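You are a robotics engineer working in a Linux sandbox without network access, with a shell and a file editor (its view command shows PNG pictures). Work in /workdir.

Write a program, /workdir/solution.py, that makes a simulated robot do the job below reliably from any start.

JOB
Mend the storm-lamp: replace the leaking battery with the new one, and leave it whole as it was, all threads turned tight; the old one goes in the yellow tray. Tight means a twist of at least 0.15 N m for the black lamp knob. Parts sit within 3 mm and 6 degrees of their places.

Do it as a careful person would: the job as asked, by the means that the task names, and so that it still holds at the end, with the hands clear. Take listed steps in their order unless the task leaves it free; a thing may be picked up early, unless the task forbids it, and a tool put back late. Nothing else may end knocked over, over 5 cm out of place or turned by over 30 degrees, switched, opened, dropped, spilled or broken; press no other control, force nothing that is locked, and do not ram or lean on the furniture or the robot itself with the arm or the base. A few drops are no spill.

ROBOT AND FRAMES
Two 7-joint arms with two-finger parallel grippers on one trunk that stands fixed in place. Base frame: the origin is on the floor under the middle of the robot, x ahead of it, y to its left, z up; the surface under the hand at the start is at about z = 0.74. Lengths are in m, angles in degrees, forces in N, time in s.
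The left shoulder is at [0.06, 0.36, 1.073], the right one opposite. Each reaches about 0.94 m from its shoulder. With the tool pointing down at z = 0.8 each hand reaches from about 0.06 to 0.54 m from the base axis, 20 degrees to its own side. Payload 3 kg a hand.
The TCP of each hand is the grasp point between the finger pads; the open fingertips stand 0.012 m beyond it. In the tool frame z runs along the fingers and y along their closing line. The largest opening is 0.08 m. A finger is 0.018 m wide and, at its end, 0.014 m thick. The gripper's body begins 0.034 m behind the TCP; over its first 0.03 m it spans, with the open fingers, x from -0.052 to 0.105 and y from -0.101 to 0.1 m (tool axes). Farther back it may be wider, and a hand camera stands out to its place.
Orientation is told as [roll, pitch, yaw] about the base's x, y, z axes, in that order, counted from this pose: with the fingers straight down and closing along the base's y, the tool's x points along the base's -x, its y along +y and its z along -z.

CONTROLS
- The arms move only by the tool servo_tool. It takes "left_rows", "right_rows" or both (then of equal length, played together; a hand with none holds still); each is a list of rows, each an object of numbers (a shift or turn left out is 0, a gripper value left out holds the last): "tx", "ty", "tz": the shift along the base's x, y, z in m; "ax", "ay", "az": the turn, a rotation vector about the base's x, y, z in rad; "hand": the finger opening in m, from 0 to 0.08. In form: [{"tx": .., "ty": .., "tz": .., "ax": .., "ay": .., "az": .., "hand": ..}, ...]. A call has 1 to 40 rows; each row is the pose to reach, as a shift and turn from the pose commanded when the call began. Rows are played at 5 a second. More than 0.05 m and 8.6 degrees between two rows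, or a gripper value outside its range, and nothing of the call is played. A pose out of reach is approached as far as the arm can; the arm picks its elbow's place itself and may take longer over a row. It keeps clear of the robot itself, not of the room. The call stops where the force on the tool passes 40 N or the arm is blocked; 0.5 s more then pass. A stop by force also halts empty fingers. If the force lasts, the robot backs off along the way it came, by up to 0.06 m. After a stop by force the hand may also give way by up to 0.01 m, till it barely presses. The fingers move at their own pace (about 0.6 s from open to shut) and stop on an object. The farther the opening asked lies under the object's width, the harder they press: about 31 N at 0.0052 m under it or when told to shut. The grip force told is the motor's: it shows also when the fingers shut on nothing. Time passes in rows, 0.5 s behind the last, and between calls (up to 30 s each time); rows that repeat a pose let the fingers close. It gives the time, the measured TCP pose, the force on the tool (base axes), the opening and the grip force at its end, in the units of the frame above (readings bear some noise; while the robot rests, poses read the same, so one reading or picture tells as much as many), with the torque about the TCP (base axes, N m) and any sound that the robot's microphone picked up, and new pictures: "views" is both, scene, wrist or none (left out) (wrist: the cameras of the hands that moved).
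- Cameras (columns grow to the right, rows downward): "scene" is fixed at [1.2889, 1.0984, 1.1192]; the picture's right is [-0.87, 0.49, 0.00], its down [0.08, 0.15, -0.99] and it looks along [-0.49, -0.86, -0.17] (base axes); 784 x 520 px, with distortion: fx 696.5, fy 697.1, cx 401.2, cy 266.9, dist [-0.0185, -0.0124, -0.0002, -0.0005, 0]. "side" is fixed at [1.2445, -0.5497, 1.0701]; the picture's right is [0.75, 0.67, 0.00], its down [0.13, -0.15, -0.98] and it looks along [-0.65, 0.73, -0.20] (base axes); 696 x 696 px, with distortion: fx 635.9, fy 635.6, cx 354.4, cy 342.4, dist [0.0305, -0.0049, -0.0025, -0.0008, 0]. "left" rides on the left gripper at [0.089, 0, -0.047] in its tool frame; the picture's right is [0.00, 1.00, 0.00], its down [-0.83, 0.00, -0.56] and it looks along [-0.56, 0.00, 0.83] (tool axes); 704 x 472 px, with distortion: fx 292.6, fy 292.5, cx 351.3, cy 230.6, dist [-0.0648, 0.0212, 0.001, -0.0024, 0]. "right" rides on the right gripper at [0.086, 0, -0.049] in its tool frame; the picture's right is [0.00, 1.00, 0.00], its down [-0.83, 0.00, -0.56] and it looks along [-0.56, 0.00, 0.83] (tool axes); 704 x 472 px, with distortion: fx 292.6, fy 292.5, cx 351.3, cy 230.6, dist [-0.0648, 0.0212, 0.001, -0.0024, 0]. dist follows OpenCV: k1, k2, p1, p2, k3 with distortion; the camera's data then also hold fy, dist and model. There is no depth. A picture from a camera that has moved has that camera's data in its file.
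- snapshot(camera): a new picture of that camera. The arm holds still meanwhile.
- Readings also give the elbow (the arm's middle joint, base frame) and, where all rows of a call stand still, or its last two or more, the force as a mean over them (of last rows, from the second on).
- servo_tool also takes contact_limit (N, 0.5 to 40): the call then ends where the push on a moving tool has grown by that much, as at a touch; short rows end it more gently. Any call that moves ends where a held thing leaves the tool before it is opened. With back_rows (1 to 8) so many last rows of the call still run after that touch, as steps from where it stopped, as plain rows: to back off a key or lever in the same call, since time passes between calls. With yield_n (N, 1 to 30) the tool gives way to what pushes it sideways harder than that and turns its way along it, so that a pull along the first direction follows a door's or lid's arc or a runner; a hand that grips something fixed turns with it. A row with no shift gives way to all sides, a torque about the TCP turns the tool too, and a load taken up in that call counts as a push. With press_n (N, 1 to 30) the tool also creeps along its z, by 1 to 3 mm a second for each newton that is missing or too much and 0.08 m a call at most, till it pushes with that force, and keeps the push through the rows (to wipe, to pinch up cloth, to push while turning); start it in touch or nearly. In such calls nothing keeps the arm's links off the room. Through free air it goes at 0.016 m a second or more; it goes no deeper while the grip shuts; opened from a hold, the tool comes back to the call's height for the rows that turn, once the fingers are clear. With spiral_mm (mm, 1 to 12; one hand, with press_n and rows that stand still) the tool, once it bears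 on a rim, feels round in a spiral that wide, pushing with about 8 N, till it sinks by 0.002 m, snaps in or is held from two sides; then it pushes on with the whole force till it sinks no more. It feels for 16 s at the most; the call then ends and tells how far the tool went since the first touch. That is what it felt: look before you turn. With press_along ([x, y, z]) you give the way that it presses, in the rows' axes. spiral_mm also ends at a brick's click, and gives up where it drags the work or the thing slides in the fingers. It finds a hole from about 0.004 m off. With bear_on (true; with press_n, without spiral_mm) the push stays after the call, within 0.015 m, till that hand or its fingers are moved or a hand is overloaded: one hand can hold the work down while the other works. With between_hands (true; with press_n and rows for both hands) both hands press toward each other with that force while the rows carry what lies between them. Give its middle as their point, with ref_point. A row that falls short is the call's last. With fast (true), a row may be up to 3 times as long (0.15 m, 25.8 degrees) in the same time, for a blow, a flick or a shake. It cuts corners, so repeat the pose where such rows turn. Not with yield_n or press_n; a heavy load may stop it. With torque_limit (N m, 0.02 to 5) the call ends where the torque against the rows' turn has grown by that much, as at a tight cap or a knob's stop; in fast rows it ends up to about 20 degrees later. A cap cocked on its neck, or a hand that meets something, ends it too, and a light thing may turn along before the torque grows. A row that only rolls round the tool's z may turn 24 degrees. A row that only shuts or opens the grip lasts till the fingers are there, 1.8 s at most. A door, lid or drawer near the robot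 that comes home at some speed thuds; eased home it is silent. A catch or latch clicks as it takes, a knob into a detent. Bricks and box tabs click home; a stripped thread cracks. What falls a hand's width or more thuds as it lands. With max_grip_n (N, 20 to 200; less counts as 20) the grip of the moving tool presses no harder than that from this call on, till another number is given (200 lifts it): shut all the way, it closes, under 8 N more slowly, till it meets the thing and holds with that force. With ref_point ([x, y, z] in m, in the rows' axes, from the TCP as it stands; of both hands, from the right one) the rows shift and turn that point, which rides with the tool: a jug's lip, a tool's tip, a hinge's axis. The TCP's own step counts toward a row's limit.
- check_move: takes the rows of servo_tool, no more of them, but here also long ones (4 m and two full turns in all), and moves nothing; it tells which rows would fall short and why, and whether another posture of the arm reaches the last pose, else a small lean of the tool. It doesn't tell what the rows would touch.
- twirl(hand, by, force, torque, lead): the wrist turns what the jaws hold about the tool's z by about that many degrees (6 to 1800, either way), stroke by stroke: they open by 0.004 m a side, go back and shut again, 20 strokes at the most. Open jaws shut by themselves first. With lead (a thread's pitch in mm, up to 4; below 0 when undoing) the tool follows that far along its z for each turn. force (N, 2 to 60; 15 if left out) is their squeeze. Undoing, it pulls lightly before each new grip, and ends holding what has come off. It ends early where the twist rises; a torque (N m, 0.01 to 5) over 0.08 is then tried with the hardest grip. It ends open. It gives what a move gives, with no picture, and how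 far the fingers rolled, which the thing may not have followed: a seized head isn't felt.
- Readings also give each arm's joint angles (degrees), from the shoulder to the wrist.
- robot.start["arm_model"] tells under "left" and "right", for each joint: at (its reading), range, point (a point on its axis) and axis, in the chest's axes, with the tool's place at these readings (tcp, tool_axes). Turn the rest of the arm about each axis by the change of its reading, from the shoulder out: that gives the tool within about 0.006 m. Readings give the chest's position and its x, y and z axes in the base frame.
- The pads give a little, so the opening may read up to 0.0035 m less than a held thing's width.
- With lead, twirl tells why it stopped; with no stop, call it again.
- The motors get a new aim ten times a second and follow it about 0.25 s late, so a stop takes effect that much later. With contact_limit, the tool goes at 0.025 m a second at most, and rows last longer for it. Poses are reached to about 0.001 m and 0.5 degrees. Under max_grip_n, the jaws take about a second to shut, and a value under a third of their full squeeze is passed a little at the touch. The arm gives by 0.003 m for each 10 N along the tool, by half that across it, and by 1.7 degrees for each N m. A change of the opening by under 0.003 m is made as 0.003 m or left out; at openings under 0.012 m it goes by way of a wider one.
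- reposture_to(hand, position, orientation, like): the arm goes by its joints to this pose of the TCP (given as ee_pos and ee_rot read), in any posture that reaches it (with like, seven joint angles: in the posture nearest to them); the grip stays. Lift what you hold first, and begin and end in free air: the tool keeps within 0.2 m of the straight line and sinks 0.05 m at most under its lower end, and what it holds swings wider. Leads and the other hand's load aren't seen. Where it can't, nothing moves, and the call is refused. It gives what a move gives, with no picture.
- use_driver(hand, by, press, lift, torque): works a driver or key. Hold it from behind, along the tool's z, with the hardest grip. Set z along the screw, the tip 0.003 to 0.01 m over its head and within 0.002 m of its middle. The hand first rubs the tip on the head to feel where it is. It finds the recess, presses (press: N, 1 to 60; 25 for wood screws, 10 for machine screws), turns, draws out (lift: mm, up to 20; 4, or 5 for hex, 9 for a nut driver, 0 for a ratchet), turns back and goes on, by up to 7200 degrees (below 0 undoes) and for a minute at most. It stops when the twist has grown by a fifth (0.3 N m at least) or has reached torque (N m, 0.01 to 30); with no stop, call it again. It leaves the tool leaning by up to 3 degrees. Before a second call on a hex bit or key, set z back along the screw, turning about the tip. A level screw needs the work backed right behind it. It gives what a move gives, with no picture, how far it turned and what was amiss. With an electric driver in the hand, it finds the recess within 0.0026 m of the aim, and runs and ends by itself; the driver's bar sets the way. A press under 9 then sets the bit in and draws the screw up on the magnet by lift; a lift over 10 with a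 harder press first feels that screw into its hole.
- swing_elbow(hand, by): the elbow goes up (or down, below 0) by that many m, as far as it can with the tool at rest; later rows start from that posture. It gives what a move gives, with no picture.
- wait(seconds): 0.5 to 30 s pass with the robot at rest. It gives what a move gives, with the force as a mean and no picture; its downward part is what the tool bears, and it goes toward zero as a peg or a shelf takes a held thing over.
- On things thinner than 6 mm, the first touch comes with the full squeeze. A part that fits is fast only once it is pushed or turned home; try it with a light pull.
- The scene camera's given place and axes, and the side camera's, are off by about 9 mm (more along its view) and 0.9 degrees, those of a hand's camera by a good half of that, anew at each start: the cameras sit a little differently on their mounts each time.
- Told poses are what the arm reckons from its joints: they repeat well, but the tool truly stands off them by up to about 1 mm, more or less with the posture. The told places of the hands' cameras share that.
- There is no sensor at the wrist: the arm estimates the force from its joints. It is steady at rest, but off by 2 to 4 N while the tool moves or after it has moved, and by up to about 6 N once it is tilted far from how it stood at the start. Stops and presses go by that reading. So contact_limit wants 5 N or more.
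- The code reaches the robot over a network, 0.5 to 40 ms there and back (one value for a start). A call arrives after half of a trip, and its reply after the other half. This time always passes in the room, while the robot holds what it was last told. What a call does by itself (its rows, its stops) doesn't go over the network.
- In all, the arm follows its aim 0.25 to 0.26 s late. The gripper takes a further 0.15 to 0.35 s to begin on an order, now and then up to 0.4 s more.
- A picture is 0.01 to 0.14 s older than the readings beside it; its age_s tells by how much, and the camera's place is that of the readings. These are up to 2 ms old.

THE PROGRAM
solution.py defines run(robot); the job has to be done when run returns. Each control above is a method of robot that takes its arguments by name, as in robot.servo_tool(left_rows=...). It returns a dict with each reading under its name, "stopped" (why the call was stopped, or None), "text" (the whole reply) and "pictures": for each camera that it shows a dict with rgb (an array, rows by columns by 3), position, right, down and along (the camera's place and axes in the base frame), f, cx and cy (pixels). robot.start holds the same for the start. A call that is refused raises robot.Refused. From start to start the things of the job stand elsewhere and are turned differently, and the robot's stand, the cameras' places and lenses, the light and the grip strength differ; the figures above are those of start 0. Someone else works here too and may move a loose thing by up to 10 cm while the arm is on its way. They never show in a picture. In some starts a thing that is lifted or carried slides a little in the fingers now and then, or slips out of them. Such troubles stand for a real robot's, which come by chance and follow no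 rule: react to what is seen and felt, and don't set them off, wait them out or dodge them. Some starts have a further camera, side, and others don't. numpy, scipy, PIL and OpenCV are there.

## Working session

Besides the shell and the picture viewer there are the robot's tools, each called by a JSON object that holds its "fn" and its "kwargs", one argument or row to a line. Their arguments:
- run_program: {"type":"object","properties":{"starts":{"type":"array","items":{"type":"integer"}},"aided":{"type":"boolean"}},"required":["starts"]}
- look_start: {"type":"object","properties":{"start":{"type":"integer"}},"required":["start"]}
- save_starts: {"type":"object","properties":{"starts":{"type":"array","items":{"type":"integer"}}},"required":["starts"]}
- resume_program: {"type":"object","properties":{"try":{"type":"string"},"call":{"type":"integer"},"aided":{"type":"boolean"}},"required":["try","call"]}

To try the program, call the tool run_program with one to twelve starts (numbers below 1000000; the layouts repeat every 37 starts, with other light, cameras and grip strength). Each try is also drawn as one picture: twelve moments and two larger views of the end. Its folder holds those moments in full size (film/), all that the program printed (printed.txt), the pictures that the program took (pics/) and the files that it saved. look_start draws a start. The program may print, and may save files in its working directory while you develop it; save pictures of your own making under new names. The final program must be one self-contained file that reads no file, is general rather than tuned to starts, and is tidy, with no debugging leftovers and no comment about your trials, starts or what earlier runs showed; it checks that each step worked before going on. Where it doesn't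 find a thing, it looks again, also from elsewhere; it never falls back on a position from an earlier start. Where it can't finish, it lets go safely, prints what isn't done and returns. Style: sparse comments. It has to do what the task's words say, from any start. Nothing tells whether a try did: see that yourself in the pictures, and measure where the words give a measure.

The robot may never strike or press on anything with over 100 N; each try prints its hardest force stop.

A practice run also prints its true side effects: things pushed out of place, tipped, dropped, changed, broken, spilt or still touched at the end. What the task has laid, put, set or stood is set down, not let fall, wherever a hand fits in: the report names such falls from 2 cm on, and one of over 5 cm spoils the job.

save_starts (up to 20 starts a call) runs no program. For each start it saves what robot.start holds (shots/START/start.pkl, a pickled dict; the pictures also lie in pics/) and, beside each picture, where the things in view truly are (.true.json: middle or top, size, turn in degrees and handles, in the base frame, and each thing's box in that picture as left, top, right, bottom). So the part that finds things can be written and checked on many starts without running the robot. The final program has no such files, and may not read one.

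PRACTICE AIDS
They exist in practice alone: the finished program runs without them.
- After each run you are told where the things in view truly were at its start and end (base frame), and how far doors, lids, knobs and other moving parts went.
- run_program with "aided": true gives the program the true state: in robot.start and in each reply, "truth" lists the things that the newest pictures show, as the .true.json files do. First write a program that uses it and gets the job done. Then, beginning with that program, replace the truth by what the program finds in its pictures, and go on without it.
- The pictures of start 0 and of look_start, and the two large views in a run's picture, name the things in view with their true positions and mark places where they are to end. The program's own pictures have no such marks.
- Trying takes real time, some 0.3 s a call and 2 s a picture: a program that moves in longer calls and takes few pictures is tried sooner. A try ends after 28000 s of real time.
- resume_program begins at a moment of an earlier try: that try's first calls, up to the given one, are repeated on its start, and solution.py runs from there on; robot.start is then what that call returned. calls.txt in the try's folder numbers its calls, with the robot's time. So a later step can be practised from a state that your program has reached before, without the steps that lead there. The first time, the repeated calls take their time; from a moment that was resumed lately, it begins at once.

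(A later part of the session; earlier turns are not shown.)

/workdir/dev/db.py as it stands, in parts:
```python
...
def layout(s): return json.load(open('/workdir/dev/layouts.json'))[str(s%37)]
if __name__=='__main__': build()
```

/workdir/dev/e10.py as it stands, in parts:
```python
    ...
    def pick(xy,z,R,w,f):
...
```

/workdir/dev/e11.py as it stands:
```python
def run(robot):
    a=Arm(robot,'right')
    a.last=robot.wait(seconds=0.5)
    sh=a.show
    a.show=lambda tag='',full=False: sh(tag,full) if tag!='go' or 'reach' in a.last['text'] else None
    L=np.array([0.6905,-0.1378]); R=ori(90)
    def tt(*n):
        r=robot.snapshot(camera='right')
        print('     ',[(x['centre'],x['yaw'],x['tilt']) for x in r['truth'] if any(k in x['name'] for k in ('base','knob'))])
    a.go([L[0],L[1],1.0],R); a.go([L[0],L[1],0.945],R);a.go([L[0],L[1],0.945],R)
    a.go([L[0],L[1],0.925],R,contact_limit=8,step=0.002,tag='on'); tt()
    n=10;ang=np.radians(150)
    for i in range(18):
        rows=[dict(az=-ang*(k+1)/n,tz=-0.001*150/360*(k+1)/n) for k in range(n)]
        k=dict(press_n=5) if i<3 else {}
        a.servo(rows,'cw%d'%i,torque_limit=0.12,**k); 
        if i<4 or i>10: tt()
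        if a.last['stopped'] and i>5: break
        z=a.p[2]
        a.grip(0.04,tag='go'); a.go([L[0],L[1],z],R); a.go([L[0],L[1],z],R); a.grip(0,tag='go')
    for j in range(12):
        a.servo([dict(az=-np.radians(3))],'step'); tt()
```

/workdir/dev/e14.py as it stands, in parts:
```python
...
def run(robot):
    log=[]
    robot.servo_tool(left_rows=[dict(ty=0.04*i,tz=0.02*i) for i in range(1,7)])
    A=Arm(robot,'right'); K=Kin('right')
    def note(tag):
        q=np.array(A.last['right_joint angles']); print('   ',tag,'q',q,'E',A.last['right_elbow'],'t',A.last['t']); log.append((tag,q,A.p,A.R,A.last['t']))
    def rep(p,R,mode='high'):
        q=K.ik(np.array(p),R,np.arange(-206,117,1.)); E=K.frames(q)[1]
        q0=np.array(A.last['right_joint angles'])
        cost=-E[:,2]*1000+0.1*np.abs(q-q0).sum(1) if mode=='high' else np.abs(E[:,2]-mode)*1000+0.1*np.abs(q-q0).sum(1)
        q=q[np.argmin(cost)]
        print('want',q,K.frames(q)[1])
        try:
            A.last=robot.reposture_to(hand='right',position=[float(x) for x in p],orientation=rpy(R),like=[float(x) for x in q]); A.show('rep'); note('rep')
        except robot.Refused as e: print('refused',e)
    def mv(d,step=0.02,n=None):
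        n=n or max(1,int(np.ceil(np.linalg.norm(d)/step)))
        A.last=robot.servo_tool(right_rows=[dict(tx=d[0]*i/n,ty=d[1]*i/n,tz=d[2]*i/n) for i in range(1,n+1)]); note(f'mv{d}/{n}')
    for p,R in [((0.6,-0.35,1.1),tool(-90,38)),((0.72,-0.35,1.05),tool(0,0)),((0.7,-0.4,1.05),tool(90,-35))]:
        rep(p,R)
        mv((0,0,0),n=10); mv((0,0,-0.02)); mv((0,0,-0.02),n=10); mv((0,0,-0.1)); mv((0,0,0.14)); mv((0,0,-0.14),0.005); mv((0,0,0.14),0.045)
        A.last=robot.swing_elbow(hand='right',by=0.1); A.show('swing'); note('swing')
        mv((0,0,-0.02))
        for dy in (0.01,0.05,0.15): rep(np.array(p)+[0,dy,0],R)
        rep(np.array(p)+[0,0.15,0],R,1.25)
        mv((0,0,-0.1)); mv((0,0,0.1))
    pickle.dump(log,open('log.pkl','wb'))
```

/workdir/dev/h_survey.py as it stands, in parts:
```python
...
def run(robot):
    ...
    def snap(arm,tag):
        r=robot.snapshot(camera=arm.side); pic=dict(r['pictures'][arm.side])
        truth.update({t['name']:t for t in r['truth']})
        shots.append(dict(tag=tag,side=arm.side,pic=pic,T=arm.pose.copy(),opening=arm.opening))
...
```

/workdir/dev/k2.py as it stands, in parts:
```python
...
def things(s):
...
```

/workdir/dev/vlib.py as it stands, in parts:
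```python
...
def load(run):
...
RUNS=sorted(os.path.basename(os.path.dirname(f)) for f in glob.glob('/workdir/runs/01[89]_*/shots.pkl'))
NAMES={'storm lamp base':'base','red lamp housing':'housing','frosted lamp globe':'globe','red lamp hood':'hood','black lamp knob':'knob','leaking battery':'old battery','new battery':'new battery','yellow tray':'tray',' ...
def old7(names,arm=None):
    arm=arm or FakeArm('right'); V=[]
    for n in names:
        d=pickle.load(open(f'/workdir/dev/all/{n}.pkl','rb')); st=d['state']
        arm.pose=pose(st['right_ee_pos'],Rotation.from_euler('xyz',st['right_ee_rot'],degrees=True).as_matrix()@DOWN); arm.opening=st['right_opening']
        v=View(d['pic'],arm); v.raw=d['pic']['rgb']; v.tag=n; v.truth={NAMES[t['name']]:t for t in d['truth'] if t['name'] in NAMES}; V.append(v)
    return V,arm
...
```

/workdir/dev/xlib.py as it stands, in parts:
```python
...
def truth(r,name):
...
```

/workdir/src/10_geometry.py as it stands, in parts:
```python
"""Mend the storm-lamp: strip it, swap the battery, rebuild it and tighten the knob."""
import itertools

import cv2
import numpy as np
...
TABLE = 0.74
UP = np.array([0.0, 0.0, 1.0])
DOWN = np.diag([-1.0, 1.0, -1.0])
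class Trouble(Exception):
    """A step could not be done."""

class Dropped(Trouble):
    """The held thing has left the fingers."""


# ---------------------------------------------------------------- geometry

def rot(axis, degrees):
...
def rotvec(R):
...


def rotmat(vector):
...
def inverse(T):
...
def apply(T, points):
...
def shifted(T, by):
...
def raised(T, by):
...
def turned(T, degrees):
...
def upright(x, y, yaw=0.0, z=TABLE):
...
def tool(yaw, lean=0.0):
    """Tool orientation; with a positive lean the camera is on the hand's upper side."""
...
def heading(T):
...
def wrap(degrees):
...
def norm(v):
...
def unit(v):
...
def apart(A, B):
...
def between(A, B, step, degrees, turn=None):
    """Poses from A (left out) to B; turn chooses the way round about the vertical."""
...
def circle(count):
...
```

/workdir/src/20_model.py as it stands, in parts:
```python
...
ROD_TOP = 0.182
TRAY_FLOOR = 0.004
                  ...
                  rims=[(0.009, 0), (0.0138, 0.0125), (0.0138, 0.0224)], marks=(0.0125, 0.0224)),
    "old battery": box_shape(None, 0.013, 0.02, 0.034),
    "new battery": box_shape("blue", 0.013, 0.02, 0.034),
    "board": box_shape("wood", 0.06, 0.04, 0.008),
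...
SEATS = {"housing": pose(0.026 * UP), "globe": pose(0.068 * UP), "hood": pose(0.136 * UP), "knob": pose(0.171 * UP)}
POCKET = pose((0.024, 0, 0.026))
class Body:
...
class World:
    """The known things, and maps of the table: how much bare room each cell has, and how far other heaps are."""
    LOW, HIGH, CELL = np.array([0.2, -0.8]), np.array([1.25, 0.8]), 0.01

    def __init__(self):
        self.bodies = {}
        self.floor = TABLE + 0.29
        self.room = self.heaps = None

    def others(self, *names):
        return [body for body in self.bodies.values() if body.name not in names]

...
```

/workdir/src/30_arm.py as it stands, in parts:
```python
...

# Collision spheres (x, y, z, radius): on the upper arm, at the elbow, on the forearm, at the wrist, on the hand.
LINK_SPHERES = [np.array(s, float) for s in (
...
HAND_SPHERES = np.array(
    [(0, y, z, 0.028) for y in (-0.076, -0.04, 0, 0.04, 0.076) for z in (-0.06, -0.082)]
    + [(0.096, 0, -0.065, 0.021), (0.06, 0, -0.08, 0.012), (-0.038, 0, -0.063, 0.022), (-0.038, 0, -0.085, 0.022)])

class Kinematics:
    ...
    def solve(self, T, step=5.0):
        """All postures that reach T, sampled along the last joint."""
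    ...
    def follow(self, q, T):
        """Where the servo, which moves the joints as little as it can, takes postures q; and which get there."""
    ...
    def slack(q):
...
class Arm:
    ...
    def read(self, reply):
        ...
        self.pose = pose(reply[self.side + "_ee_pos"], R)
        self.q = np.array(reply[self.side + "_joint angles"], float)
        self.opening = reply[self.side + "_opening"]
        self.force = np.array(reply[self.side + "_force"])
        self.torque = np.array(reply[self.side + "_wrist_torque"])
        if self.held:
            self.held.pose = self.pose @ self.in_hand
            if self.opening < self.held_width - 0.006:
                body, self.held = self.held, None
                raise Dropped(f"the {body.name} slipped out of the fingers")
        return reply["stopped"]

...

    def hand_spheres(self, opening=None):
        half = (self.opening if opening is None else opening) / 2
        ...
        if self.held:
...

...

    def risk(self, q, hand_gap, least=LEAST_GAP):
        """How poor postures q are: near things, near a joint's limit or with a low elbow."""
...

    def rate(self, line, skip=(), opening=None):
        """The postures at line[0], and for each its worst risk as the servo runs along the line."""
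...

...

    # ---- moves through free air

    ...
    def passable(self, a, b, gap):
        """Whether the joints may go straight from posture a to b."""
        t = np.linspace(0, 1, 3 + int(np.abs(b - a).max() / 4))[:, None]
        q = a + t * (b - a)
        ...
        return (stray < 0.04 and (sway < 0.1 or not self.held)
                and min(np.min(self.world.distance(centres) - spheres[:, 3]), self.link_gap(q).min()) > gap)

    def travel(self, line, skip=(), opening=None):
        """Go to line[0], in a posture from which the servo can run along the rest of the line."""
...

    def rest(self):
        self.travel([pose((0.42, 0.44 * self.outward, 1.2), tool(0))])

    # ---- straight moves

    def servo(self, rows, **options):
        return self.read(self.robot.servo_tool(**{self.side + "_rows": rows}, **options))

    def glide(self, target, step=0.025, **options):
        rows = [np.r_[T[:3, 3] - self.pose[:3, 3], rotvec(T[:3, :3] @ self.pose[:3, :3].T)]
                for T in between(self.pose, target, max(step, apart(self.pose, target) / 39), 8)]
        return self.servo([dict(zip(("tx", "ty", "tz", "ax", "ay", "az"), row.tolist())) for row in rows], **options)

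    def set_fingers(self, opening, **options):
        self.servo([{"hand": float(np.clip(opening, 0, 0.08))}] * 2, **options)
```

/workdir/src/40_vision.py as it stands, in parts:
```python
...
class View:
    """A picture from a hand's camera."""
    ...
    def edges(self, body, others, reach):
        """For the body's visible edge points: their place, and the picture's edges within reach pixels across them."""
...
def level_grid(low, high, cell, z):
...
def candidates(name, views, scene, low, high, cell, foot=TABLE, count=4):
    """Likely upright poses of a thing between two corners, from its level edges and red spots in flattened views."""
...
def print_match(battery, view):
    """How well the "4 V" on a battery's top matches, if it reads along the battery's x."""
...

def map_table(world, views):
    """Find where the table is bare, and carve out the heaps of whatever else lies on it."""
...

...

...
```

View /workdir/dev/m.png

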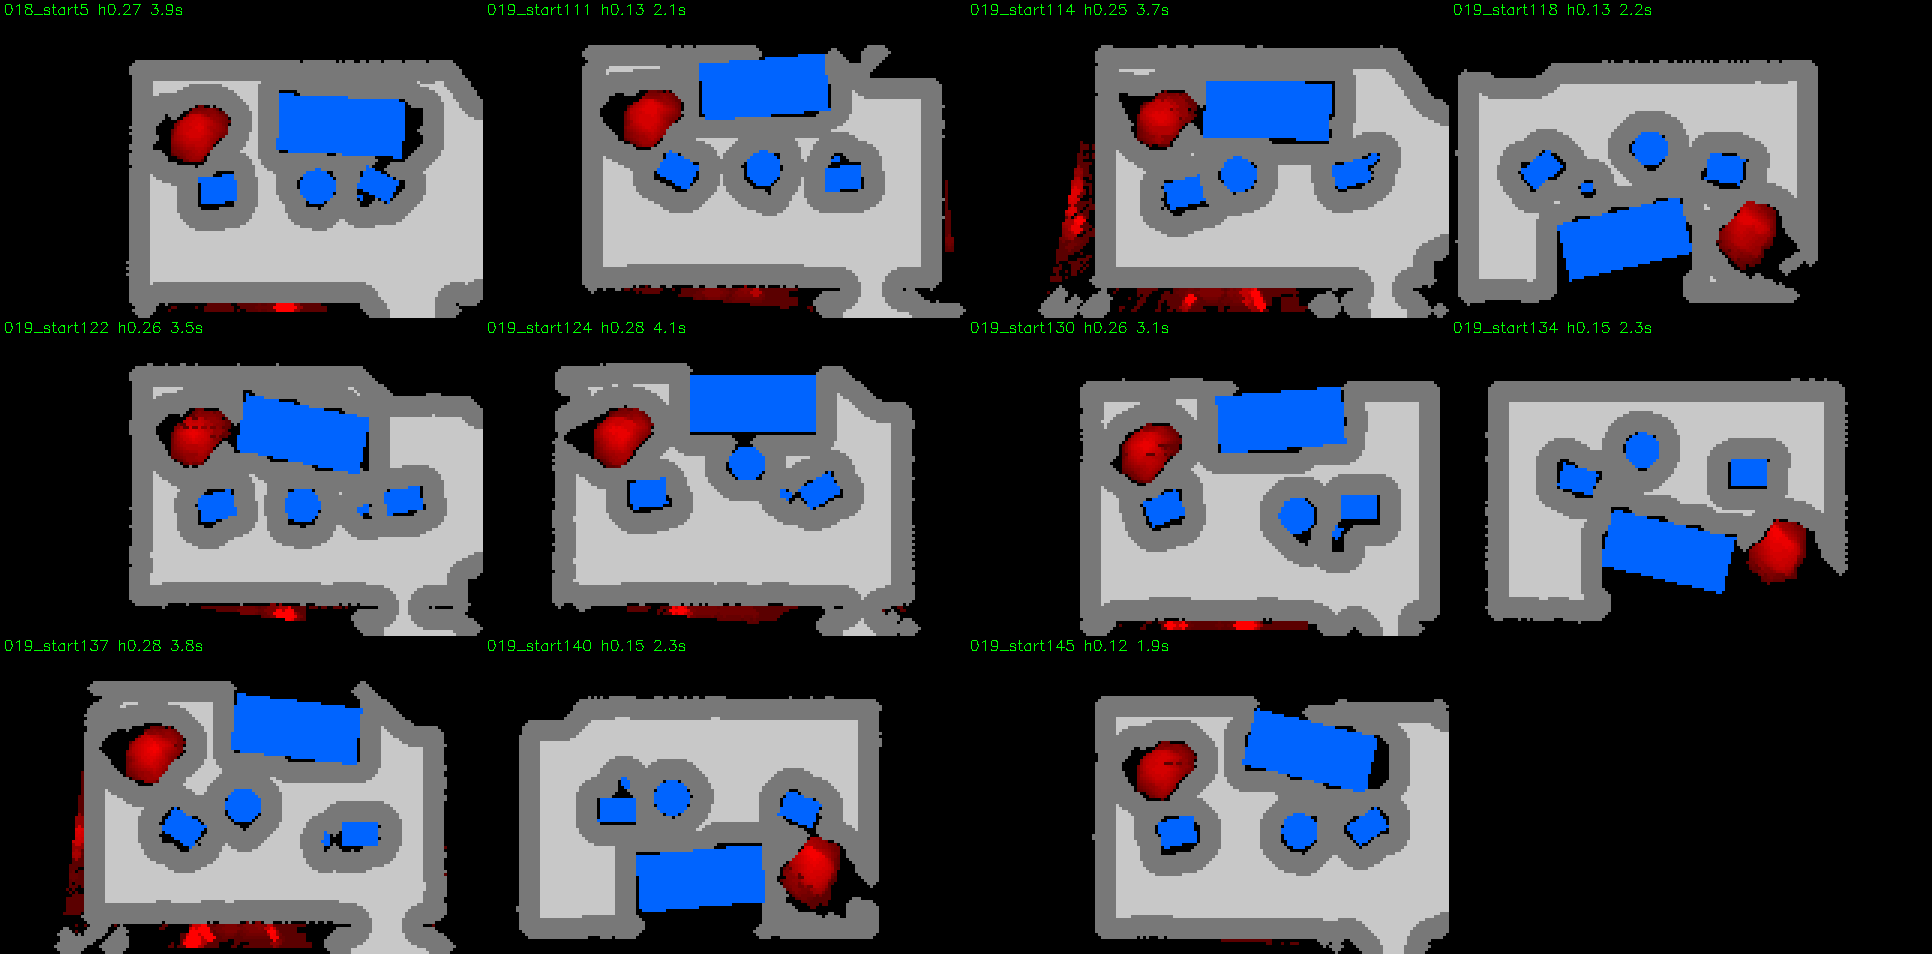

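```bash
cd /workdir && df -h . | tail -1 && python - <<'E'
s=open('src/20_model.py').read()
s=s.replace("np.array([1.25, 0.8]), 0.01","np.array([1.1, 0.8]), 0.01")
open('src/20_model.py','w').write(s)

s=open('src/10_geometry.py').read()
s=s.replace('''class Dropped(Trouble):
    """The held thing has left the fingers."""
''','''class Dropped(Trouble):
    def __init__(self, arm, body):
        super().__init__(f"the {body.name} slipped out of the fingers")
        self.arm, self.body = arm, body
''')
s=s.replace("import itertools\n","import itertools\nfrom collections import namedtuple\n")
open('src/10_geometry.py','w').write(s)

s=open('src/30_arm.py').read()
s=s.replace("[(0.096, 0, -0.065, 0.021)","[(0.096, 0, -0.065, 0.019)")
s=s.replace('''            if self.opening < self.held_width - 0.006:
                body, self.held = self.held, None
                raise Dropped(f"the {body.name} slipped out of the fingers")
''','''            if self.opening < 0.55 * self.held_width:
                body, self.held = self.held, None
                raise Dropped(self, body)
''')
a=s.index("    def hand_spheres("); b=s.index("    def risk(")
s=s[:a]+'''    def hand_spheres(self, opening=None, load=True):
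        half = (self.opening if opening is None else opening) / 2
        fingers = [(0, side * (half + y), z, r) for side in (1, -1)
                   for y, z, r in ((0.007, 0.002, 0.011), (0.012, -0.018, 0.016))]
        spheres = np.vstack([HAND_SPHERES, fingers])
        if self.held and load:
            skin = apply(self.in_hand, self.held.shape.skin)
            spheres = np.vstack([spheres, np.column_stack([skin, np.full(len(skin), 0.003)])])
        return spheres

    def distance(self, points, skip=()):
        return self.world.distance(points, (*skip, self.held.name) if self.held else skip)

    def hand_gap(self, T, skip=(), opening=None):
        """The hand's clearance at T; at work, with things to skip, it need only stay off the table."""
        spheres = self.hand_spheres(opening, load=not skip)
        centres = apply(T, spheres[:, :3])
        if np.min(centres[:, 2] - spheres[:, 3]) < TABLE + 0.002:
            return 0.0
        return np.min(self.distance(centres, skip) - spheres[:, 3])

    def link_gap(self, q):
        centres, radii = self.kin.spheres(q)
        return np.min(self.distance(centres) - radii, -1) - 0.005

'''+s[b:]
s=s.replace("min(np.min(self.world.distance(centres) - spheres[:, 3])","min(np.min(self.distance(centres) - spheres[:, 3])")
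s=s.replace("3 + int(np.abs(b - a).max() / 4))","3 + int(np.abs(b - a).max() / 2))")
a=s.index("    def rate("); b=s.index("    # ---- moves through free air")
s=s[:a]+'''    def rate(self, line, skip=(), opening=None, step=5.0):
        """The postures at line[0], and for each its worst risk as the servo runs along the line."""
        start = q = self.kin.solve(line[0], step)
        if not len(q) or not len(self.kin.solve(line[-1], step)) or self.hand_gap(line[-1], skip, opening) < self.LEAST_GAP:
            return q[:0], np.zeros(0)
        worst = self.risk(q, self.hand_gap(line[0], opening=opening))
        for A, B in zip(line, line[1:]):
            for T in between(A, B, 0.05, 30):
                fine = np.isfinite(worst)
                start, q, worst = start[fine], q[fine], worst[fine]
                if len(q):
                    q, reached = self.kin.follow(q, T)
                    worst = np.maximum(worst, np.where(reached, self.risk(q, self.hand_gap(T, skip, opening)), np.inf))
        fine = np.isfinite(worst)
        return start[fine], worst[fine]

    def cost(self, line, skip=(), opening=None):
        return self.rate(line, skip, opening, 10.0)[1].min(initial=np.inf)

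'''+s[b:]
a=s.index("    def rest(self):")
s=s[:a]+'''    def rest(self):
        home = pose((0.42, 0.44 * self.outward, 1.2), tool(0))
        if apart(self.pose, home) > 0.02:
            self.travel([home])

    # ---- straight moves

    def servo(self, rows, **options):
        return self.read(self.robot.servo_tool(**{self.side + "_rows": rows}, **options))

    def glide(self, target, step=0.025, **options):
        rows = [np.r_[T[:3, 3] - self.pose[:3, 3], rotvec(T[:3, :3] @ self.pose[:3, :3].T)]
                for T in between(self.pose, target, max(step, apart(self.pose, target) / 39), 8)]
        return self.servo([dict(zip(("tx", "ty", "tz", "ax", "ay", "az"), row.tolist())) for row in rows], **options)

    def feel_way(self, target, step=0.005, limit=8):
        """Go straight to the target unless something is in the way; tell whether it got there."""
        for _ in range(3):
            way, before = unit(target[:3, 3] - self.pose[:3, 3]), self.force
            if not self.glide(target, step, contact_limit=limit) or (before - self.force) @ way > limit / 2:
                break
        return apart(self.pose, target) < 0.002

    def roll(self, degrees, step=20, lead=0.0, **options):
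        """Turn about the vertical, rising by the lead for each turn; tell why it stopped, if it did."""
        calls = int(np.ceil(abs(degrees) / min(170, 38 * step)))
        for _ in range(calls):
            angles = np.linspace(0, degrees / calls, 1 + int(np.ceil(abs(degrees) / calls / step)))[1:].tolist()
            stopped = self.servo([{"az": a * np.pi / 180, "tz": lead * a / 360} for a in angles], **options)
            if stopped:
                return stopped
        return None

    def set_fingers(self, opening, **options):
        self.servo([{"hand": float(np.clip(opening, 0, 0.08))}] * 2, **options)

    def grasp(self, width, force=200):
        """Shut the fingers; tell whether they hold something of that width."""
        self.set_fingers(0, max_grip_n=force)
        return abs(self.opening - width) < 0.004

    def hold(self, body, grip):
        self.held, self.in_hand, self.held_width = body, inverse(grip), self.opening

    def release(self):
        self.held = None
        self.set_fingers(self.opening + FINGER_ROOM)

    def look(self):
        return View(self.robot.snapshot(camera=self.side)["pictures"][self.side], self)
'''
s=s.replace("# Collision spheres","FINGER_ROOM = 0.022\n\n# Collision spheres")
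open('src/30_arm.py','w').write(s)
E
cat > src/50_scene.py <<'E'


# ---------------------------------------------------------------- keeping track of things

FIXED = (0, 0, 0, 0, 0, 0)
SLIDING = (0.01, 0.01, 0.001, 0, 0, 0)
TURNING = (0.01, 0.01, 0.001, 0, 0, 5)
ROCKING = (0.01, 0.01, 0.004, 8, 8, 5)
TABLE_AREA = np.array([(0.3, -0.7), (1.15, 0.7)])
SURVEYS = [[((0.66, 0.1, 1.17), -20, 5), ((0.7, 0.42, 1.17), -40, 15)],
           [((0.5, 0.12, 1.2), 20, 0), ((0.72, 0.25, 1.15), -70, 10), ((0.55, 0.5, 1.2), 30, 10)]]


class Scene(World):
    """The world as the hands' cameras find it. The stack names what sits on the lamp's base, from below."""

    def __init__(self):
        super().__init__()
        self.stack, self.seats = list(SEATS), dict(SEATS)

    @property
    def lamp(self):
        return [self.bodies[name] for name in ["base"] + self.stack]

    def restack(self):
        for name in self.stack:
            self.bodies[name].pose = self.bodies["base"].pose @ self.seats[name]

    def best_fit(self, group, starts, views, reach=14):
        """Fit the group from each start (a pose of its first body, a freedom); keep the best if it is a good one."""
        scene = self.others(*[body.name for body in group])
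        found = []
        for T, freedom in starts:
            copies = [Body(body.name, T @ inverse(group[0].pose) @ body.pose) for body in group]
            count, share = fit(copies, views, scene, freedom, reach)
            found.append((count * share * (0.85 if freedom is ROCKING else 1), share, copies))
        score, share, copies = max(found, key=lambda f: f[0], default=(0, 0, None))
        if score < 8 or share < (0.3 if len(views) > 2 else 0.42):
            return False
        for body, copy in zip(group, copies):
            body.pose = copy.pose
        return True

    def locate(self, body, views, area=None):
        """Find a thing in an area, or about where it was; of the lamp, all that is on its base."""
        known = area is None
        group = self.lamp if body.name in ["base"] + self.stack else [body]
        key = max(group, key=lambda b: (b.shape.radius > 0.04, b.pose[2, 3]))
        rise = key.pose[2, 3] - group[0].pose[2, 3]
        area = body.xy + [[-0.13], [0.13]] if known else area
        cell = np.clip(key.shape.radius / 10, 0.002 if known else 0.004, 0.008)
        found = candidates(key.name, views, self.others(*[b.name for b in group]), *area, cell, TABLE + rise,
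                           1 if body.name == "leaflet" else 3)
        poses = [group[0].pose] * known + [turned(raised(T, -rise), heading(group[0].pose) * bool(key.shape.rims)) for T in found]
        turns = not group[-1].shape.rims
        starts = [(T, TURNING if turns else SLIDING) for T in poses]
        if group[0].name == "new battery" and "board" in self.bodies:
            rocked = [pose((0, 0, 0.005), rot(axis, by)) for axis in "xy" for by in (15, -15)]
            for T in poses:
                if self.bodies["board"].distance(T[:3, 3]) < 0.03:
                    T = upright(*T[:2, 3], heading(T))
                    starts += [(raised(T, 0.008), TURNING)] + [(T @ R, ROCKING) for R in rocked]
        return self.best_fit(group, starts, views, 14 if known else 8)

    def discover(self, name, views):
        """Look for a thing anywhere on the table, and keep it if it is there."""
        fresh = ["base"] + self.stack if name == "base" else [name]
        self.bodies.update({n: Body(n, upright(0, 0) @ self.seats.get(n, pose())) for n in fresh})
        if self.locate(self.bodies[name], views, TABLE_AREA):
            return True
        for n in fresh:
            del self.bodies[n]
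        return False

    def survey(self, arms, views, names, needed):
        """Find the named things, if need be from further places."""
        for places in SURVEYS + [None]:
            if len(views) > 2:
                missing = [name for name in names if name not in self.bodies and not self.discover(name, views)]
                if not set(missing) & set(needed):
                    return
                if places is None:
                    raise Trouble(f"the {missing[0]} is not to be seen")
                if places is SURVEYS[0]:
                    continue
            for arm in arms:
                for (x, y, z), yaw, lean in places:
                    arm.travel([pose((x, y * arm.outward, z), tool(yaw * arm.outward, lean))])
                    views.append(arm.look())
                arm.rest()
                views.append(arm.look())

    def look_around(self, arm, point):
        """Pictures of a point on the table from up to three sides."""
        views = []
        for side in (0, 120, 240):
            options = [pose(np.r_[point, TABLE + height] + 0.08 * rot("z", side)[:, 0], tool(yaw, 25))
                       for yaw in range(0, 360, 45) for height in (0.2, 0.3)]
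            try:
                arm.travel([min(options, key=lambda T: arm.cost([T]))])
                views.append(arm.look())
            except Dropped:
                raise
            except Trouble:
                continue
        return views

    def track(self, arm, body, view):
        """Bring a thing's pose up to date; tell how far it had moved, or infinity if the hand left to find it."""
        before = body.pose
        if self.locate(body, [view]):
            return apart(before, body.pose)
        arm.feel_way(raised(arm.pose, max(TABLE + 0.13 - arm.pose[2, 3], 0.03)))
        views = self.look_around(arm, body.xy)
        if not views or not (self.locate(body, views) or self.locate(body, views, TABLE_AREA)):
            raise Trouble(f"the {body.name} is not to be seen")
        return np.inf

    def check_hold(self, arm, view):
        """See how the held thing sits in the fingers."""
        body = arm.held
        copy = Body(body.name, body.pose)
        across = arm.pose[:3, 1]
        axes = np.column_stack([np.cross(across, UP), across, UP])
        count, share = fit([copy], [view], self.others(body.name), (0.003, 0.0007, 0.003, 0.7, 3, 0), 14, axes)
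        if share > 0.4:
            body.pose, arm.in_hand = copy.pose, inverse(arm.pose) @ copy.pose

    def find_pocket(self, view):
        """Find on which side of the rod the old battery stands."""
        base, battery = self.bodies["base"], Body("old battery", self.bodies["base"].pose)
        scores = {}
        for yaw in range(0, 360, 6):
            battery.pose = base.pose @ turned(pose(), yaw) @ POCKET
            found = view.edges(battery, self.others(), 2)
            scores[yaw] = np.minimum(found[4].sum(1), 1).sum() if found else 0
        likely = sorted(scores, key=scores.get)[-6:]
        if not self.best_fit([battery], [(base.pose @ turned(pose(), yaw) @ POCKET, (0.001, 0.001, 0, 0, 0, 3))
                                         for yaw in likely], [view], 5):
            return False
        seat = turned(pose(), heading(battery.pose) - heading(base.pose)) @ POCKET
        self.seats.update({"old battery": seat, "new battery": seat})
        self.bodies[battery.name] = battery
        self.stack.append(battery.name)
        self.restack()
        return True

    def lamp_rise(self, view, lift):
        """Whether the lamp has come along with a lift of the hand."""
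        scores = [fit([Body(b.name, raised(b.pose, z)) for b in self.lamp], [view], self.others(),
                      (0.001, 0.001, 0.001, 0, 0, 0), 5)[0] for z in (0, lift)]
        return scores[1] > scores[0]

    def free_spots(self, body, reserved=()):
        """Bare places for a thing, each with a cost for a tight fit and for lying in reserved space."""
        spots = level_grid(self.LOW, self.HIGH, self.CELL, TABLE)[::2, ::2].reshape(-1, 3)
        room = np.min([self.room[::2, ::2].ravel()]
                      + [self.distance(spots + z * UP, ("table", body.name)) for z in (0.004, body.shape.height)], 0)
        room -= body.shape.radius
        spots, cost = spots[room > 0.012], np.exp(-room[room > 0.012] / 0.02)
        if len(reserved):
            cost += 1.5 * np.any(body.shape.distance(reserved[:, :3] - spots[:, None]) < reserved[:, 3], -1)
        return spots, cost
E
cat > src/60_job.py <<'E'


# ---------------------------------------------------------------- the job

Grip = namedtuple("Grip", "pose width force cost")


def round_grips(height, width, leans, force=200):
    return [Grip(pose(height * UP, tool(yaw, lean)), width, force, abs(lean - leans[0]) / 60)
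            for lean in leans for yaw in range(0, 360, 15)]


TOP_GRIPS = [Grip(pose(0.025 * UP, tool(yaw, lean)), 0.026 if yaw % 180 else 0.04, 200, abs(lean) / 200)
             for lean in (0, 15, -15, 30, -30, 45) for yaw in range(0, 360, 90)]
POCKET_GRIP = Grip(pose((0.003, 0, 0.026), tool(180, -35)), 0.04, 200, 0)
GRIPS = {"knob": round_grips(0.017, 0.028, [0]), "hood": round_grips(0.0338, 0.03, [0, 12, -12]),
         "globe": round_grips(0.069, 0.058, [38], force=20), "housing": round_grips(0.093, 0.024, [38]),
         "base": round_grips(0.168, 0.006, [0])}
# From how far back the camera sees the lamp past a held part.
PEEK = {"knob": 0.0, "hood": 0.04, "globe": 0.05, "housing": 0.09}
PITCH, THREAD, TIGHT = 0.001, 0.006, 0.25
SWEEPS = (270, 180, 120)


class Place:
    """Where a thing stands. The hand comes from back behind it, sinks by rise, and may then roll by sweep."""

    def __init__(self, T, support=None, rise=0.06, back=0.0, sweep=0, cost=0.0):
        self.T, self.support, self.rise, self.back, self.sweep, self.cost = T, support, rise, back, sweep, cost

    @property
    def pose(self):
        return self.support.pose @ self.T if self.support else self.T

    def line(self, grip):
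        at = self.pose @ grip
        above = raised(at, self.rise)
        rolled = [turned(at, self.sweep * k / 3) for k in (1, 2, 3) if self.sweep]
        return [shifted(above, -self.back * unit(at[:3, 0] * [1, 1, 0])), above, at] + rolled


class Job:
    def __init__(self, robot):
        self.robot, self.scene = robot, Scene()
        self.things = self.scene.bodies
        self.arms = [Arm(robot, side, self.scene) for side in ("left", "right")]
        self.near = None
        self.reserved = np.zeros((0, 4))

    def closest(self, name):
        return min(self.arms, key=lambda arm: norm(arm.kin.shoulder[:2] - self.things[name].xy))

    def use(self, arm):
        for other in self.arms:
            if other is not arm:
                other.rest()
        return arm

    # ---- planning

    def seat(self, name, yaw=0.0, sweep=0, lift=0.0, cost=0.0):
        base = self.things["base"]
        if name == "base":
            return Place(pose(), base, 0.04, sweep=sweep, cost=cost)
        if "battery" in name:
            return Place(turned(pose(), yaw) @ self.scene.seats.get(name, POCKET), base, 0.028, -0.06, cost=cost)
        T = raised(turned(self.scene.seats[name], yaw), lift)
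        return Place(T, base, max(ROD_TOP + 0.012 - T[2, 3], 0.025), PEEK[name], sweep, cost)

    def place_of(self, name, sweep=0):
        if name in ["base"] + self.scene.stack:
            return self.seat(name, sweep=sweep, cost=(270 - abs(sweep)) / 400 if sweep else 0)
        return Place(pose(), self.things[name])

    def skip(self, name, place):
        return ["table", name] + (["base"] + self.scene.stack) * (place.support is self.things["base"])

    def effort(self, arm, name, place, grip):
        return place.cost + arm.cost(place.line(grip.pose), self.skip(name, place), min(grip.width + FINGER_ROOM, 0.08))

    def plan(self, arm, name, grips, places=(), sweeps=(0,)):
        """The best grip, the way to take the thing with it, and the best of the places to put it."""
        picks = []
        for here in (self.place_of(name, sweep) for sweep in sweeps):
            if not picks or min(p[0] for p in picks) > here.cost + 0.3:
                picks += [(grip.cost + self.effort(arm, name, here, grip), grip, here) for grip in grips]
        picks.sort(key=lambda pick: pick[0])
        best, choice = (np.inf, None) if places or not np.isfinite(picks[0][0]) else (0, (*picks[0][1:], None))
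        for rank, (spent, grip, here) in enumerate(picks):
            for tried, place in enumerate(sorted(places, key=lambda place: place.cost)):
                if spent + place.cost + 0.15 + 0.002 * tried + 0.02 * rank >= best:
                    break
                total = spent + self.effort(arm, name, place, grip)
                if total < best:
                    best, choice = total, (grip, here, place)
        if choice is None:
            raise Trouble(f"the {arm.side} arm can't move the {name} where it has to go")
        return choice

    def table_places(self, name, arms, reserved=()):
        body = self.things[name]
        spots, cost = self.scene.free_spots(body, reserved)
        reach = np.max([norm(spots[:, :2] - arm.kin.shoulder[:2]) for arm in arms], 0)
        cost += 0.8 * norm(spots[:, :2] - self.things["base"].xy) + 3 * np.maximum(reach - 0.7, 0)
        return [Place(pose(spots[i], rot("z", yaw)), cost=cost[i])
                for i in np.argsort(cost)[:150] for yaw in range(0, 360, 45)]

    def choose_bench(self):
        """A place where a battery changes between the grip for the pocket and a grip from above, by either arm."""
        arms = [self.near, self.closest("tray"), self.closest("new battery")]
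        best, bench = np.inf, None
        for tried, place in enumerate(self.table_places("new battery", arms)):
            if place.cost + 0.4 + 0.001 * tried >= best:
                break
            total = self.effort(self.near, "new battery", place, POCKET_GRIP)
            for arm in dict.fromkeys(arms):
                least = np.inf
                for grip in TOP_GRIPS:
                    if total + grip.cost < best and grip.cost + 0.2 < least:
                        least = min(least, grip.cost + self.effort(arm, "new battery", place, grip) - place.cost)
                total += least
            if total < best:
                best, bench = total, place
        if bench is None:
            raise Trouble("there is no room on the table to hand the batteries over")
        return bench

    def pocket_turn(self):
        """By how much the base had best be turned for the hand to get at the pocket."""
        costs = {yaw: self.effort(self.near, "old battery", self.seat("old battery", yaw), POCKET_GRIP)
                 for yaw in range(-180, 180, 10)}
        return min(costs, key=lambda yaw: 0.4 * (yaw != 0) * ("old battery" in self.things) + abs(yaw) / 2000
                   + np.mean([min(costs[wrap(yaw + slip)], 2) for slip in (-10, 0, 0, 10)]) + costs[yaw] / 2)

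    def reserve_room(self):
        """Note where the hands will be for the batteries, so that no part is parked there."""
        parts = {name: self.things.pop(name) for name in self.scene.stack}
        try:
            pocket, bench = self.seat("old battery", self.pocket_turn()), self.choose_bench()
        finally:
            self.things.update(parts)
        hand = self.near.hand_spheres(0.062)
        self.reserved = np.vstack(
            [np.column_stack([apply(T, hand[:, :3]), hand[:, 3] + 0.025]) for place in (pocket, bench)
             for T in place.line(POCKET_GRIP.pose)]
            + [(*T[:2, 3], TABLE + 0.09, 0.125) for T in (bench.pose, self.things["tray"].pose, self.things["new battery"].pose)])

    # ---- taking and putting

    def seize(self, arm, name, grips, places=list, sweeps=(0,)):
        """Shut the fingers on a thing; tell the grip, the way back from it and the place chosen for it."""
        body = self.things[name]
        for _ in range(6):
            grip, here, there = self.plan(arm, name, grips, places(), sweeps)
            opening = min(grip.width + FINGER_ROOM, 0.08)
            arm.set_fingers(opening)
            arm.travel(here.line(grip.pose), self.skip(name, here), opening)
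            before, view = body.pose, arm.look()
            self.scene.track(arm, body, view)
            if name == "new battery":
                self.scene.read_print(body, view)
            if apart(before @ grip.pose, body.pose @ grip.pose) > 0.015 or abs(wrap(heading(body.pose) - heading(before))) > 10:
                continue
            _, above, at = here.line(grip.pose)[:3]
            arm.glide(above)
            if arm.feel_way(at) and self.scene.locate(body, [arm.look()]) and apart(at, here.pose @ grip.pose) < 0.005:
                arm.feel_way(here.pose @ grip.pose)
                if arm.grasp(grip.width, grip.force):
                    return grip, here, there
                arm.set_fingers(opening)
            self.withdraw(arm, here)
        raise Trouble(f"the {name} could not be gripped")

    def withdraw(self, arm, place):
        back, above, _ = Place(arm.pose, None, place.rise, place.back).line(pose())
        if not arm.feel_way(above, limit=12) and apart(arm.pose, above) > 0.006:
            raise Trouble(f"the {arm.side} hand is caught on its way up")
        if place.back < 0:
            arm.glide(back)

    def comes_free(self, arm, name, grip):
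        """Lift a gripped part a little off the lamp; put it down again if the lamp comes along."""
        start = arm.pose
        arm.hold(self.things[name], grip.pose)
        self.scene.stack.remove(name)
        arm.feel_way(raised(start, 0.007), 0.002, limit=15)
        lift = arm.pose[2, 3] - start[2, 3]
        if lift > 0.004 and not self.scene.lamp_rise(arm.look(), lift):
            return True
        arm.feel_way(start, 0.002)
        arm.held = None
        self.scene.stack.append(name)
        return False

    def lower(self, arm, place):
        """Bring the held thing down on its place, feeling for it and trying again beside a miss."""
        body = arm.held
        for nudge in np.vstack([np.zeros((3, 3)), 0.0015 * circle(4), 0.0025 * circle(6)]):
            arm.travel(place.line(inverse(arm.in_hand)), self.skip(body.name, place))
            view = arm.look()
            self.scene.check_hold(arm, view)
            if place.support and self.scene.track(arm, place.support, view) > 0.015:
                continue
            _, above, at = (shifted(T, nudge) for T in place.line(inverse(arm.in_hand))[:3])
            arm.glide(above)
            if arm.feel_way(raised(at, 0.012)):
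                arm.feel_way(raised(at, -0.001), 0.002)
            if arm.pose[2, 3] - at[2, 3] < (0.003 if place.support is self.things["base"] else 0.012):
                return
            self.withdraw(arm, Place(None, None, above[2, 3] - arm.pose[2, 3], place.back))
        raise Trouble(f"the {body.name} does not go into its place")

    def put(self, arm, place):
        body = arm.held
        self.lower(arm, place)
        arm.release()
        body.pose = place.pose
        if place.support is self.things["base"]:
            self.scene.stack.append(body.name)
        self.withdraw(arm, place)
        self.scene.track(arm, body, arm.look())

    def transfer(self, arm, name, grips, places):
        grip, here, there = self.seize(self.use(arm), name, grips, places)
        if name == "old battery" and name in self.scene.stack and not self.comes_free(arm, name, grip):
            raise Trouble("the old battery sticks in its pocket")
        if name in self.scene.stack:
            self.scene.stack.remove(name)
        arm.hold(self.things[name], grip.pose)
        self.withdraw(arm, here)
        self.put(arm, there)

    def parking(self, name):
        return lambda: self.table_places(name, [self.near], self.reserved)

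    # ---- steps

    def take_stock(self):
        scene, views = self.scene, [View(self.robot.start["pictures"][arm.side], arm) for arm in self.arms]
        for arm in self.arms:
            arm.glide(raised(arm.pose, max(1.15 - arm.pose[2, 3], 0.002)), 0.045)
        arms = sorted(self.arms, key=lambda arm: abs(arm.pose[1, 3]))
        arms[1].rest()
        scene.survey(arms, views, ["base", "leaflet"], ["base", "leaflet"])
        scene.floor = TABLE + 0.15
        near = self.near = self.closest("base")
        grip, here, _ = self.plan(near, "knob", GRIPS["knob"], sweeps=SWEEPS)
        for part in (1, 0.5, 0):
            near.travel([raised(turned(here.pose @ grip.pose, part * here.sweep), 0.05)])
            views.append(near.look())
        for arm in sorted(self.arms, key=lambda arm: arm is not near):
            for reach in (30, 6) if arm is near else (12,):
                fit(scene.lamp, [v for v in views if v.arm is arm], [], SLIDING[:2] + FIXED[2:] if arm is near else FIXED,
                    reach, calibrate=True)
            arm.doubt = 0.002
        scene.locate(self.things["leaflet"], views)
        near.rest()
        scene.survey(arms, views, ["tray", "board", "new battery"], ["tray", "new battery"])
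        map_table(scene, views)
        self.reserve_room()

    def wind_back(self, arm, grip, sweep, lift):
        """Let go of the knob, roll back and grip it anew, so far over its seat."""
        arm.set_fingers(grip.width + 0.014)
        arm.roll(-sweep)
        arm.glide(pose(apply(self.seat("knob", lift=lift).pose, grip.pose[:3, 3]), tool(heading(arm.pose))))
        if not arm.grasp(grip.width):
            raise Trouble("the knob is not between the fingers")

    def unscrew(self):
        arm = self.use(self.near)
        grip, here, _ = self.seize(arm, "knob", GRIPS["knob"], sweeps=SWEEPS)
        arm.roll(here.sweep, 8, press_n=20)
        for turns in np.arange(here.sweep, 14 * 360, here.sweep) / 360:
            if turns * PITCH > THREAD and self.comes_free(arm, "knob", grip):
                self.withdraw(arm, here)
                return
            self.wind_back(arm, grip, here.sweep, min(turns * PITCH, THREAD))
            arm.roll(here.sweep, lead=PITCH)
        raise Trouble("the knob does not come off")

    def park_held(self, arm):
        name, grip = arm.held.name, Grip(inverse(arm.in_hand), arm.held_width, 0, 0)
        best, choice = np.inf, None
        for tried, place in enumerate(self.parking(name)()):
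            if place.cost + 0.15 + 0.002 * tried >= best:
                break
            total = self.effort(arm, name, place, grip)
            if total < best:
                best, choice = total, place
        if choice is None:
            raise Trouble(f"there is no room for the {name}")
        self.put(arm, choice)

    def turn_base(self, by):
        arm, base = self.use(self.near), self.things["base"]
        goal = heading(base.pose) + by
        for _ in range(5):
            by = wrap(goal - heading(base.pose))
            if abs(by) < 4:
                return
            grip, here, _ = self.seize(arm, "base", GRIPS["base"], sweeps=(by, by / 2))
            arm.hold(base, grip.pose)
            arm.feel_way(raised(arm.pose, 0.004), 0.002, limit=15)
            arm.roll(here.sweep, 8)
            arm.feel_way(raised(arm.pose, -0.0045), 0.002, limit=12)
            arm.release()
            base.pose = upright(*base.xy, heading(base.pose))
            self.scene.restack()
            self.withdraw(arm, here)
            self.scene.track(arm, base, arm.look())
        raise Trouble("the base could not be turned")

    def open_pocket(self):
        arm, base = self.use(self.near), self.things["base"]
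        for sides in range(3):
            options = [pose(base.pose[:3, 3] + 0.23 * UP, tool(yaw + 20 * sides, 20)) for yaw in range(0, 360, 60)]
            arm.travel([min(options, key=lambda T: arm.cost([T]))])
            view = arm.look()
            if self.scene.track(arm, base, view) < np.inf and self.scene.find_pocket(view):
                return self.turn_base(self.pocket_turn())
        raise Trouble("the old battery is not to be seen")

    def discard(self):
        name, tray = "old battery", self.things["tray"]
        self.transfer(self.near, name, [POCKET_GRIP], lambda: [self.choose_bench()])
        self.transfer(self.closest("tray"), name, TOP_GRIPS,
                      lambda: [Place(pose(TRAY_FLOOR * UP, rot("z", yaw)), tray) for yaw in range(0, 360, 15)])

    def insert(self):
        name, bench = "new battery", self.choose_bench()
        for _ in range(4):
            self.transfer(self.closest(name), name, TOP_GRIPS,
                          lambda: [Place(turned(bench.pose, yaw), cost=abs(yaw) / 100) for yaw in range(-180, 180, 15)])
            if self.effort(self.near, name, self.place_of(name), POCKET_GRIP) < 0.8:
                break
        self.transfer(self.near, name, [POCKET_GRIP], lambda: [self.seat(name)])
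        self.turn_base(-heading(self.things["base"].pose))

    def mount(self, name):
        self.transfer(self.near, name, GRIPS[name],
                      lambda: [self.seat(name, yaw, cost=1.0 * bool(yaw)) for yaw in range(0, 360, 30)])

    def screw_on(self):
        arm, knob = self.use(self.near), self.things["knob"]
        grip, here, there = self.seize(arm, "knob", GRIPS["knob"], lambda: [
            self.seat("knob", yaw, -sweep, THREAD, (270 - sweep) / 400) for sweep in SWEEPS for yaw in range(0, 360, 15)])
        arm.hold(knob, grip.pose)
        self.withdraw(arm, here)
        self.lower(arm, there)
        arm.held = None
        self.scene.stack.append("knob")
        self.scene.restack()
        turned_so_far, firm = 0, 0
        while firm < 2:
            if turned_so_far > 14 * 360:
                raise Trouble("the knob does not get tight")
            start = heading(arm.pose)
            stopped = arm.roll(-40 if firm else there.sweep, 2 if firm else 7, press_n=20, torque_limit=TIGHT)
            firm = firm + 1 if stopped and arm.torque[2] > 0.7 * TIGHT else 0
            sweep = (start - heading(arm.pose) + 30) % 360 - 30
            turned_so_far += max(sweep, 20)
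            if firm < 2:
                self.wind_back(arm, grip, -sweep, 0 if firm else max(THREAD - turned_so_far / 360 * PITCH, 0))
        arm.release()
        self.withdraw(arm, Place(None))

    def steps(self):
        yield "finding the things", self.take_stock
        yield "unscrewing the knob", self.unscrew
        yield "parking the knob", lambda: self.park_held(self.near)
        for name in ("hood", "globe", "housing"):
            yield f"taking the {name} off", lambda: self.transfer(self.near, name, GRIPS[name], self.parking(name))
        yield "getting at the pocket", self.open_pocket
        yield "putting the old battery in the tray", self.discard
        yield "putting the new battery in", self.insert
        for name in ("housing", "globe", "hood"):
            yield f"putting the {name} back", lambda: self.mount(name)
        yield "tightening the knob", self.screw_on


def run(robot):
    job = Job(robot)
    for title, step in job.steps():
        print(title)
        step()
    for arm in job.arms:
        arm.rest()
E
python - <<'E'
s=open('/workdir/src/50_scene.py').read()
s=s.replace('''    def find_pocket(self, view):''','''    def read_print(self, battery, view):
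        """Turn a battery's frame so that its print reads along x, as it does outward in the pocket."""
        other = Body(battery.name, battery.pose @ turned(pose(), 180))
        if print_match(other, view) > max(print_match(battery, view), 0.6):
            battery.pose = other.pose

    def find_pocket(self, view):''')
open('/workdir/src/50_scene.py','w').write(s)
E
cat > dev/fake.py <<'E'
"""Planning-only dry run: kinematic robot, vision replaced by truth."""
from vlib import *
import traceback
START=pickle.load(open('/workdir/shots/0/start.pkl','rb'))
class Refused(Exception): pass
class Fake:
    Refused=Refused
    def __init__(s,n):
        s.start=pickle.load(open(f'/workdir/shots/{n%37}/start.pkl','rb')); s.st=dict(s.start); s.st['stopped']=None; s.calls=0; s.job=None; s.mingap=1; s.tight=0; s.warn=[]
    def arm(s,side): return [a for a in s.job.arms if a.side==side][0]
    def set(s,side,T,q):
        s.st[side+'_ee_pos']=T[:3,3].tolist(); s.st[side+'_ee_rot']=Rotation.from_matrix(T[:3,:3]@DOWN).as_euler('xyz',degrees=True).tolist(); s.st[side+'_joint angles']=q.tolist()
    def reposture_to(s,hand,position,orientation,like):
        s.calls+=1; s.set(hand,pose(position,Rotation.from_euler('xyz',orientation,degrees=True).as_matrix()@DOWN),np.array(like)); s.st['stopped']=None; return dict(s.st)
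    def servo_tool(s,**k):
        s.calls+=1; side='left' if 'left_rows' in k else 'right'; a=s.arm(side); T0=a.pose; q=a.q[None]; s.st['stopped']=None
        for r in k[side+'_rows']:
            T=pose(T0[:3,3]+[r.get(x,0) for x in('tx','ty','tz')],rotmat([r.get(x,0) for x in('ax','ay','az')])@T0[:3,:3]); q,ok=a.kin.follow(q,T)
            if not ok[0] or a.kin.slack(q[0])<0: s.warn.append(('reach',round(float(a.kin.slack(q[0]))),sys._getframe(3).f_code.co_name)); break
            s.set(side,T,q[0])
            if 'hand' in r: s.st[side+'_opening']=r['hand'] or s.width
        if 'torque_limit' in k:
            s.tight+=1
            if s.tight>3: s.st['stopped']='torque'; s.st[side+'_wrist_torque']=[0,0,.3]
        return dict(s.st)
class V0:
    def __init__(s,*a): s.arm=a[-1]
def dry(n,verbose=False):
    G=globals(); th=layout(n); R=Fake(n); job=Job(R); R.job=job; sc=job.scene
    G['View']=V0; Arm.look=lambda a:V0(a); G['fit']=lambda *a,**k:(100,1)
    def grasp(a,w,f=200): R.width=w; a.set_fingers(0); return True
    Arm.grasp=grasp
    inv={v:k for k,v in NAMES.items()}
    def discover(s,name,views):
        t=th.get(inv[name]) or (dict(centre=th['scrap']['top'],yaw=th['scrap']['yaw']) if name=='tray' else None)
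        if t is None: return False
        s.bodies[name]=Body(name,upright(*t['centre'][:2],t['yaw']*(name!='base'),t['centre'][2]-.017 if name=='new battery' else TABLE))
        if name=='base':
            for k in s.stack: s.bodies[k]=Body(k,pose())
            s.restack()
        return True
    Scene.discover=discover; Scene.locate=lambda *a,**k:True; Scene.check_hold=lambda *a:None; Scene.lamp_rise=lambda *a:False; Scene.read_print=lambda *a:None
    def fp(s,view):
        seat=turned(pose(),th['storm lamp base']['yaw'])@POCKET; s.seats.update({'old battery':seat,'new battery':seat}); s.bodies['old battery']=Body('old battery',pose()); s.stack.append('old battery'); s.restack(); return True
    Scene.find_pocket=fp
    def mt(w,views):
        g=level_grid(w.LOW,w.HIGH,w.CELL,TABLE); A=th['storm lamp base']['centre'][1]>-0.03
        bare=(g[...,0]>.4)&(g[...,1]>(-.40 if A else -.58))&(g[...,1]<(.68 if A else .5)); bare&=np.min([b.distance(g+.003*UP) for b in w.bodies.values()],0)>.012
        t=th.get('small orange t-shirt',dict(centre=[2,2])); d=norm(g[...,:2]-t['centre'][:2]); bare&=d>.115
        w.room=(ndimage.distance_transform_edt(bare)-.5)*w.CELL; w.heaps=(ndimage.distance_transform_edt(~np.stack([(d/.1)**2+(z/.135)**2<1 for z in np.arange(30)*.01],-1))-1)*.01 if d.min()<.1 else None; w.floor=TABLE
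    G['map_table']=mt
    log=[]; plan0=Job.plan
    def plan(s,arm,name,grips,places=(),sweeps=(0,)):
        g,h,t=plan0(s,arm,name,grips,places,sweeps); c=lambda p:round(float(s.effort(arm,name,p,g)-p.cost),2)
        log.append(f"{name[:3]}{'*' if arm is not s.near else ''}{round(h.sweep) or ''}:{c(h)}"+(f">{c(t)}{'+' if t.cost>.95 else ''}" if t else '')); return g,h,t
    job.plan=plan.__get__(job); t0=time.time(); res='ok'; times=[]
    try:
        for title,step in job.steps():
            t1=time.time(); step(); times.append(round(time.time()-t1))
        for a in job.arms: a.rest()
    except Trouble as e:
        res=f'FAIL {title}: {e}'
        if verbose: traceback.print_exc()
    print(n,res,R.calls,'calls',round(time.time()-t0),'s',times,R.warn,'\n     ',' '.join(log),flush=True); return job
if __name__=='__main__':
    for n in sys.argv[1:]: dry(int(n),len(sys.argv)==2)
E
cd dev; python fake.py 7; python fake.py 0
```

```text
/dev/vda        252G  2.3G   79G   3% /Traceback (most recent call last):
  File "/workdir/dev/fake.py", line 66, in <module>
    for n in sys.argv[1:]: dry(int(n),len(sys.argv)==2)
                           ~~~^^^^^^^^^^^^^^^^^^^^^^^^^
  File "/workdir/dev/fake.py", line 59, in dry
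    t1=time.time(); step(); times.append(round(time.time()-t1))
                    ~~~~^^
  File "src", line 1267, in take_stock
  File "src", line 737, in fit
AttributeError: 'V0' object has no attribute 'edges'
Traceback (most recent call last):
  File "/workdir/dev/fake.py", line 66, in <module>
    for n in sys.argv[1:]: dry(int(n),len(sys.argv)==2)
                           ~~~^^^^^^^^^^^^^^^^^^^^^^^^^
  File "/workdir/dev/fake.py", line 59, in dry
    t1=time.time(); step(); times.append(round(time.time()-t1))
                    ~~~~^^
  File "src", line 1267, in take_stock
  File "src", line 737, in fit
AttributeError: 'V0' object has no attribute 'edges'
```

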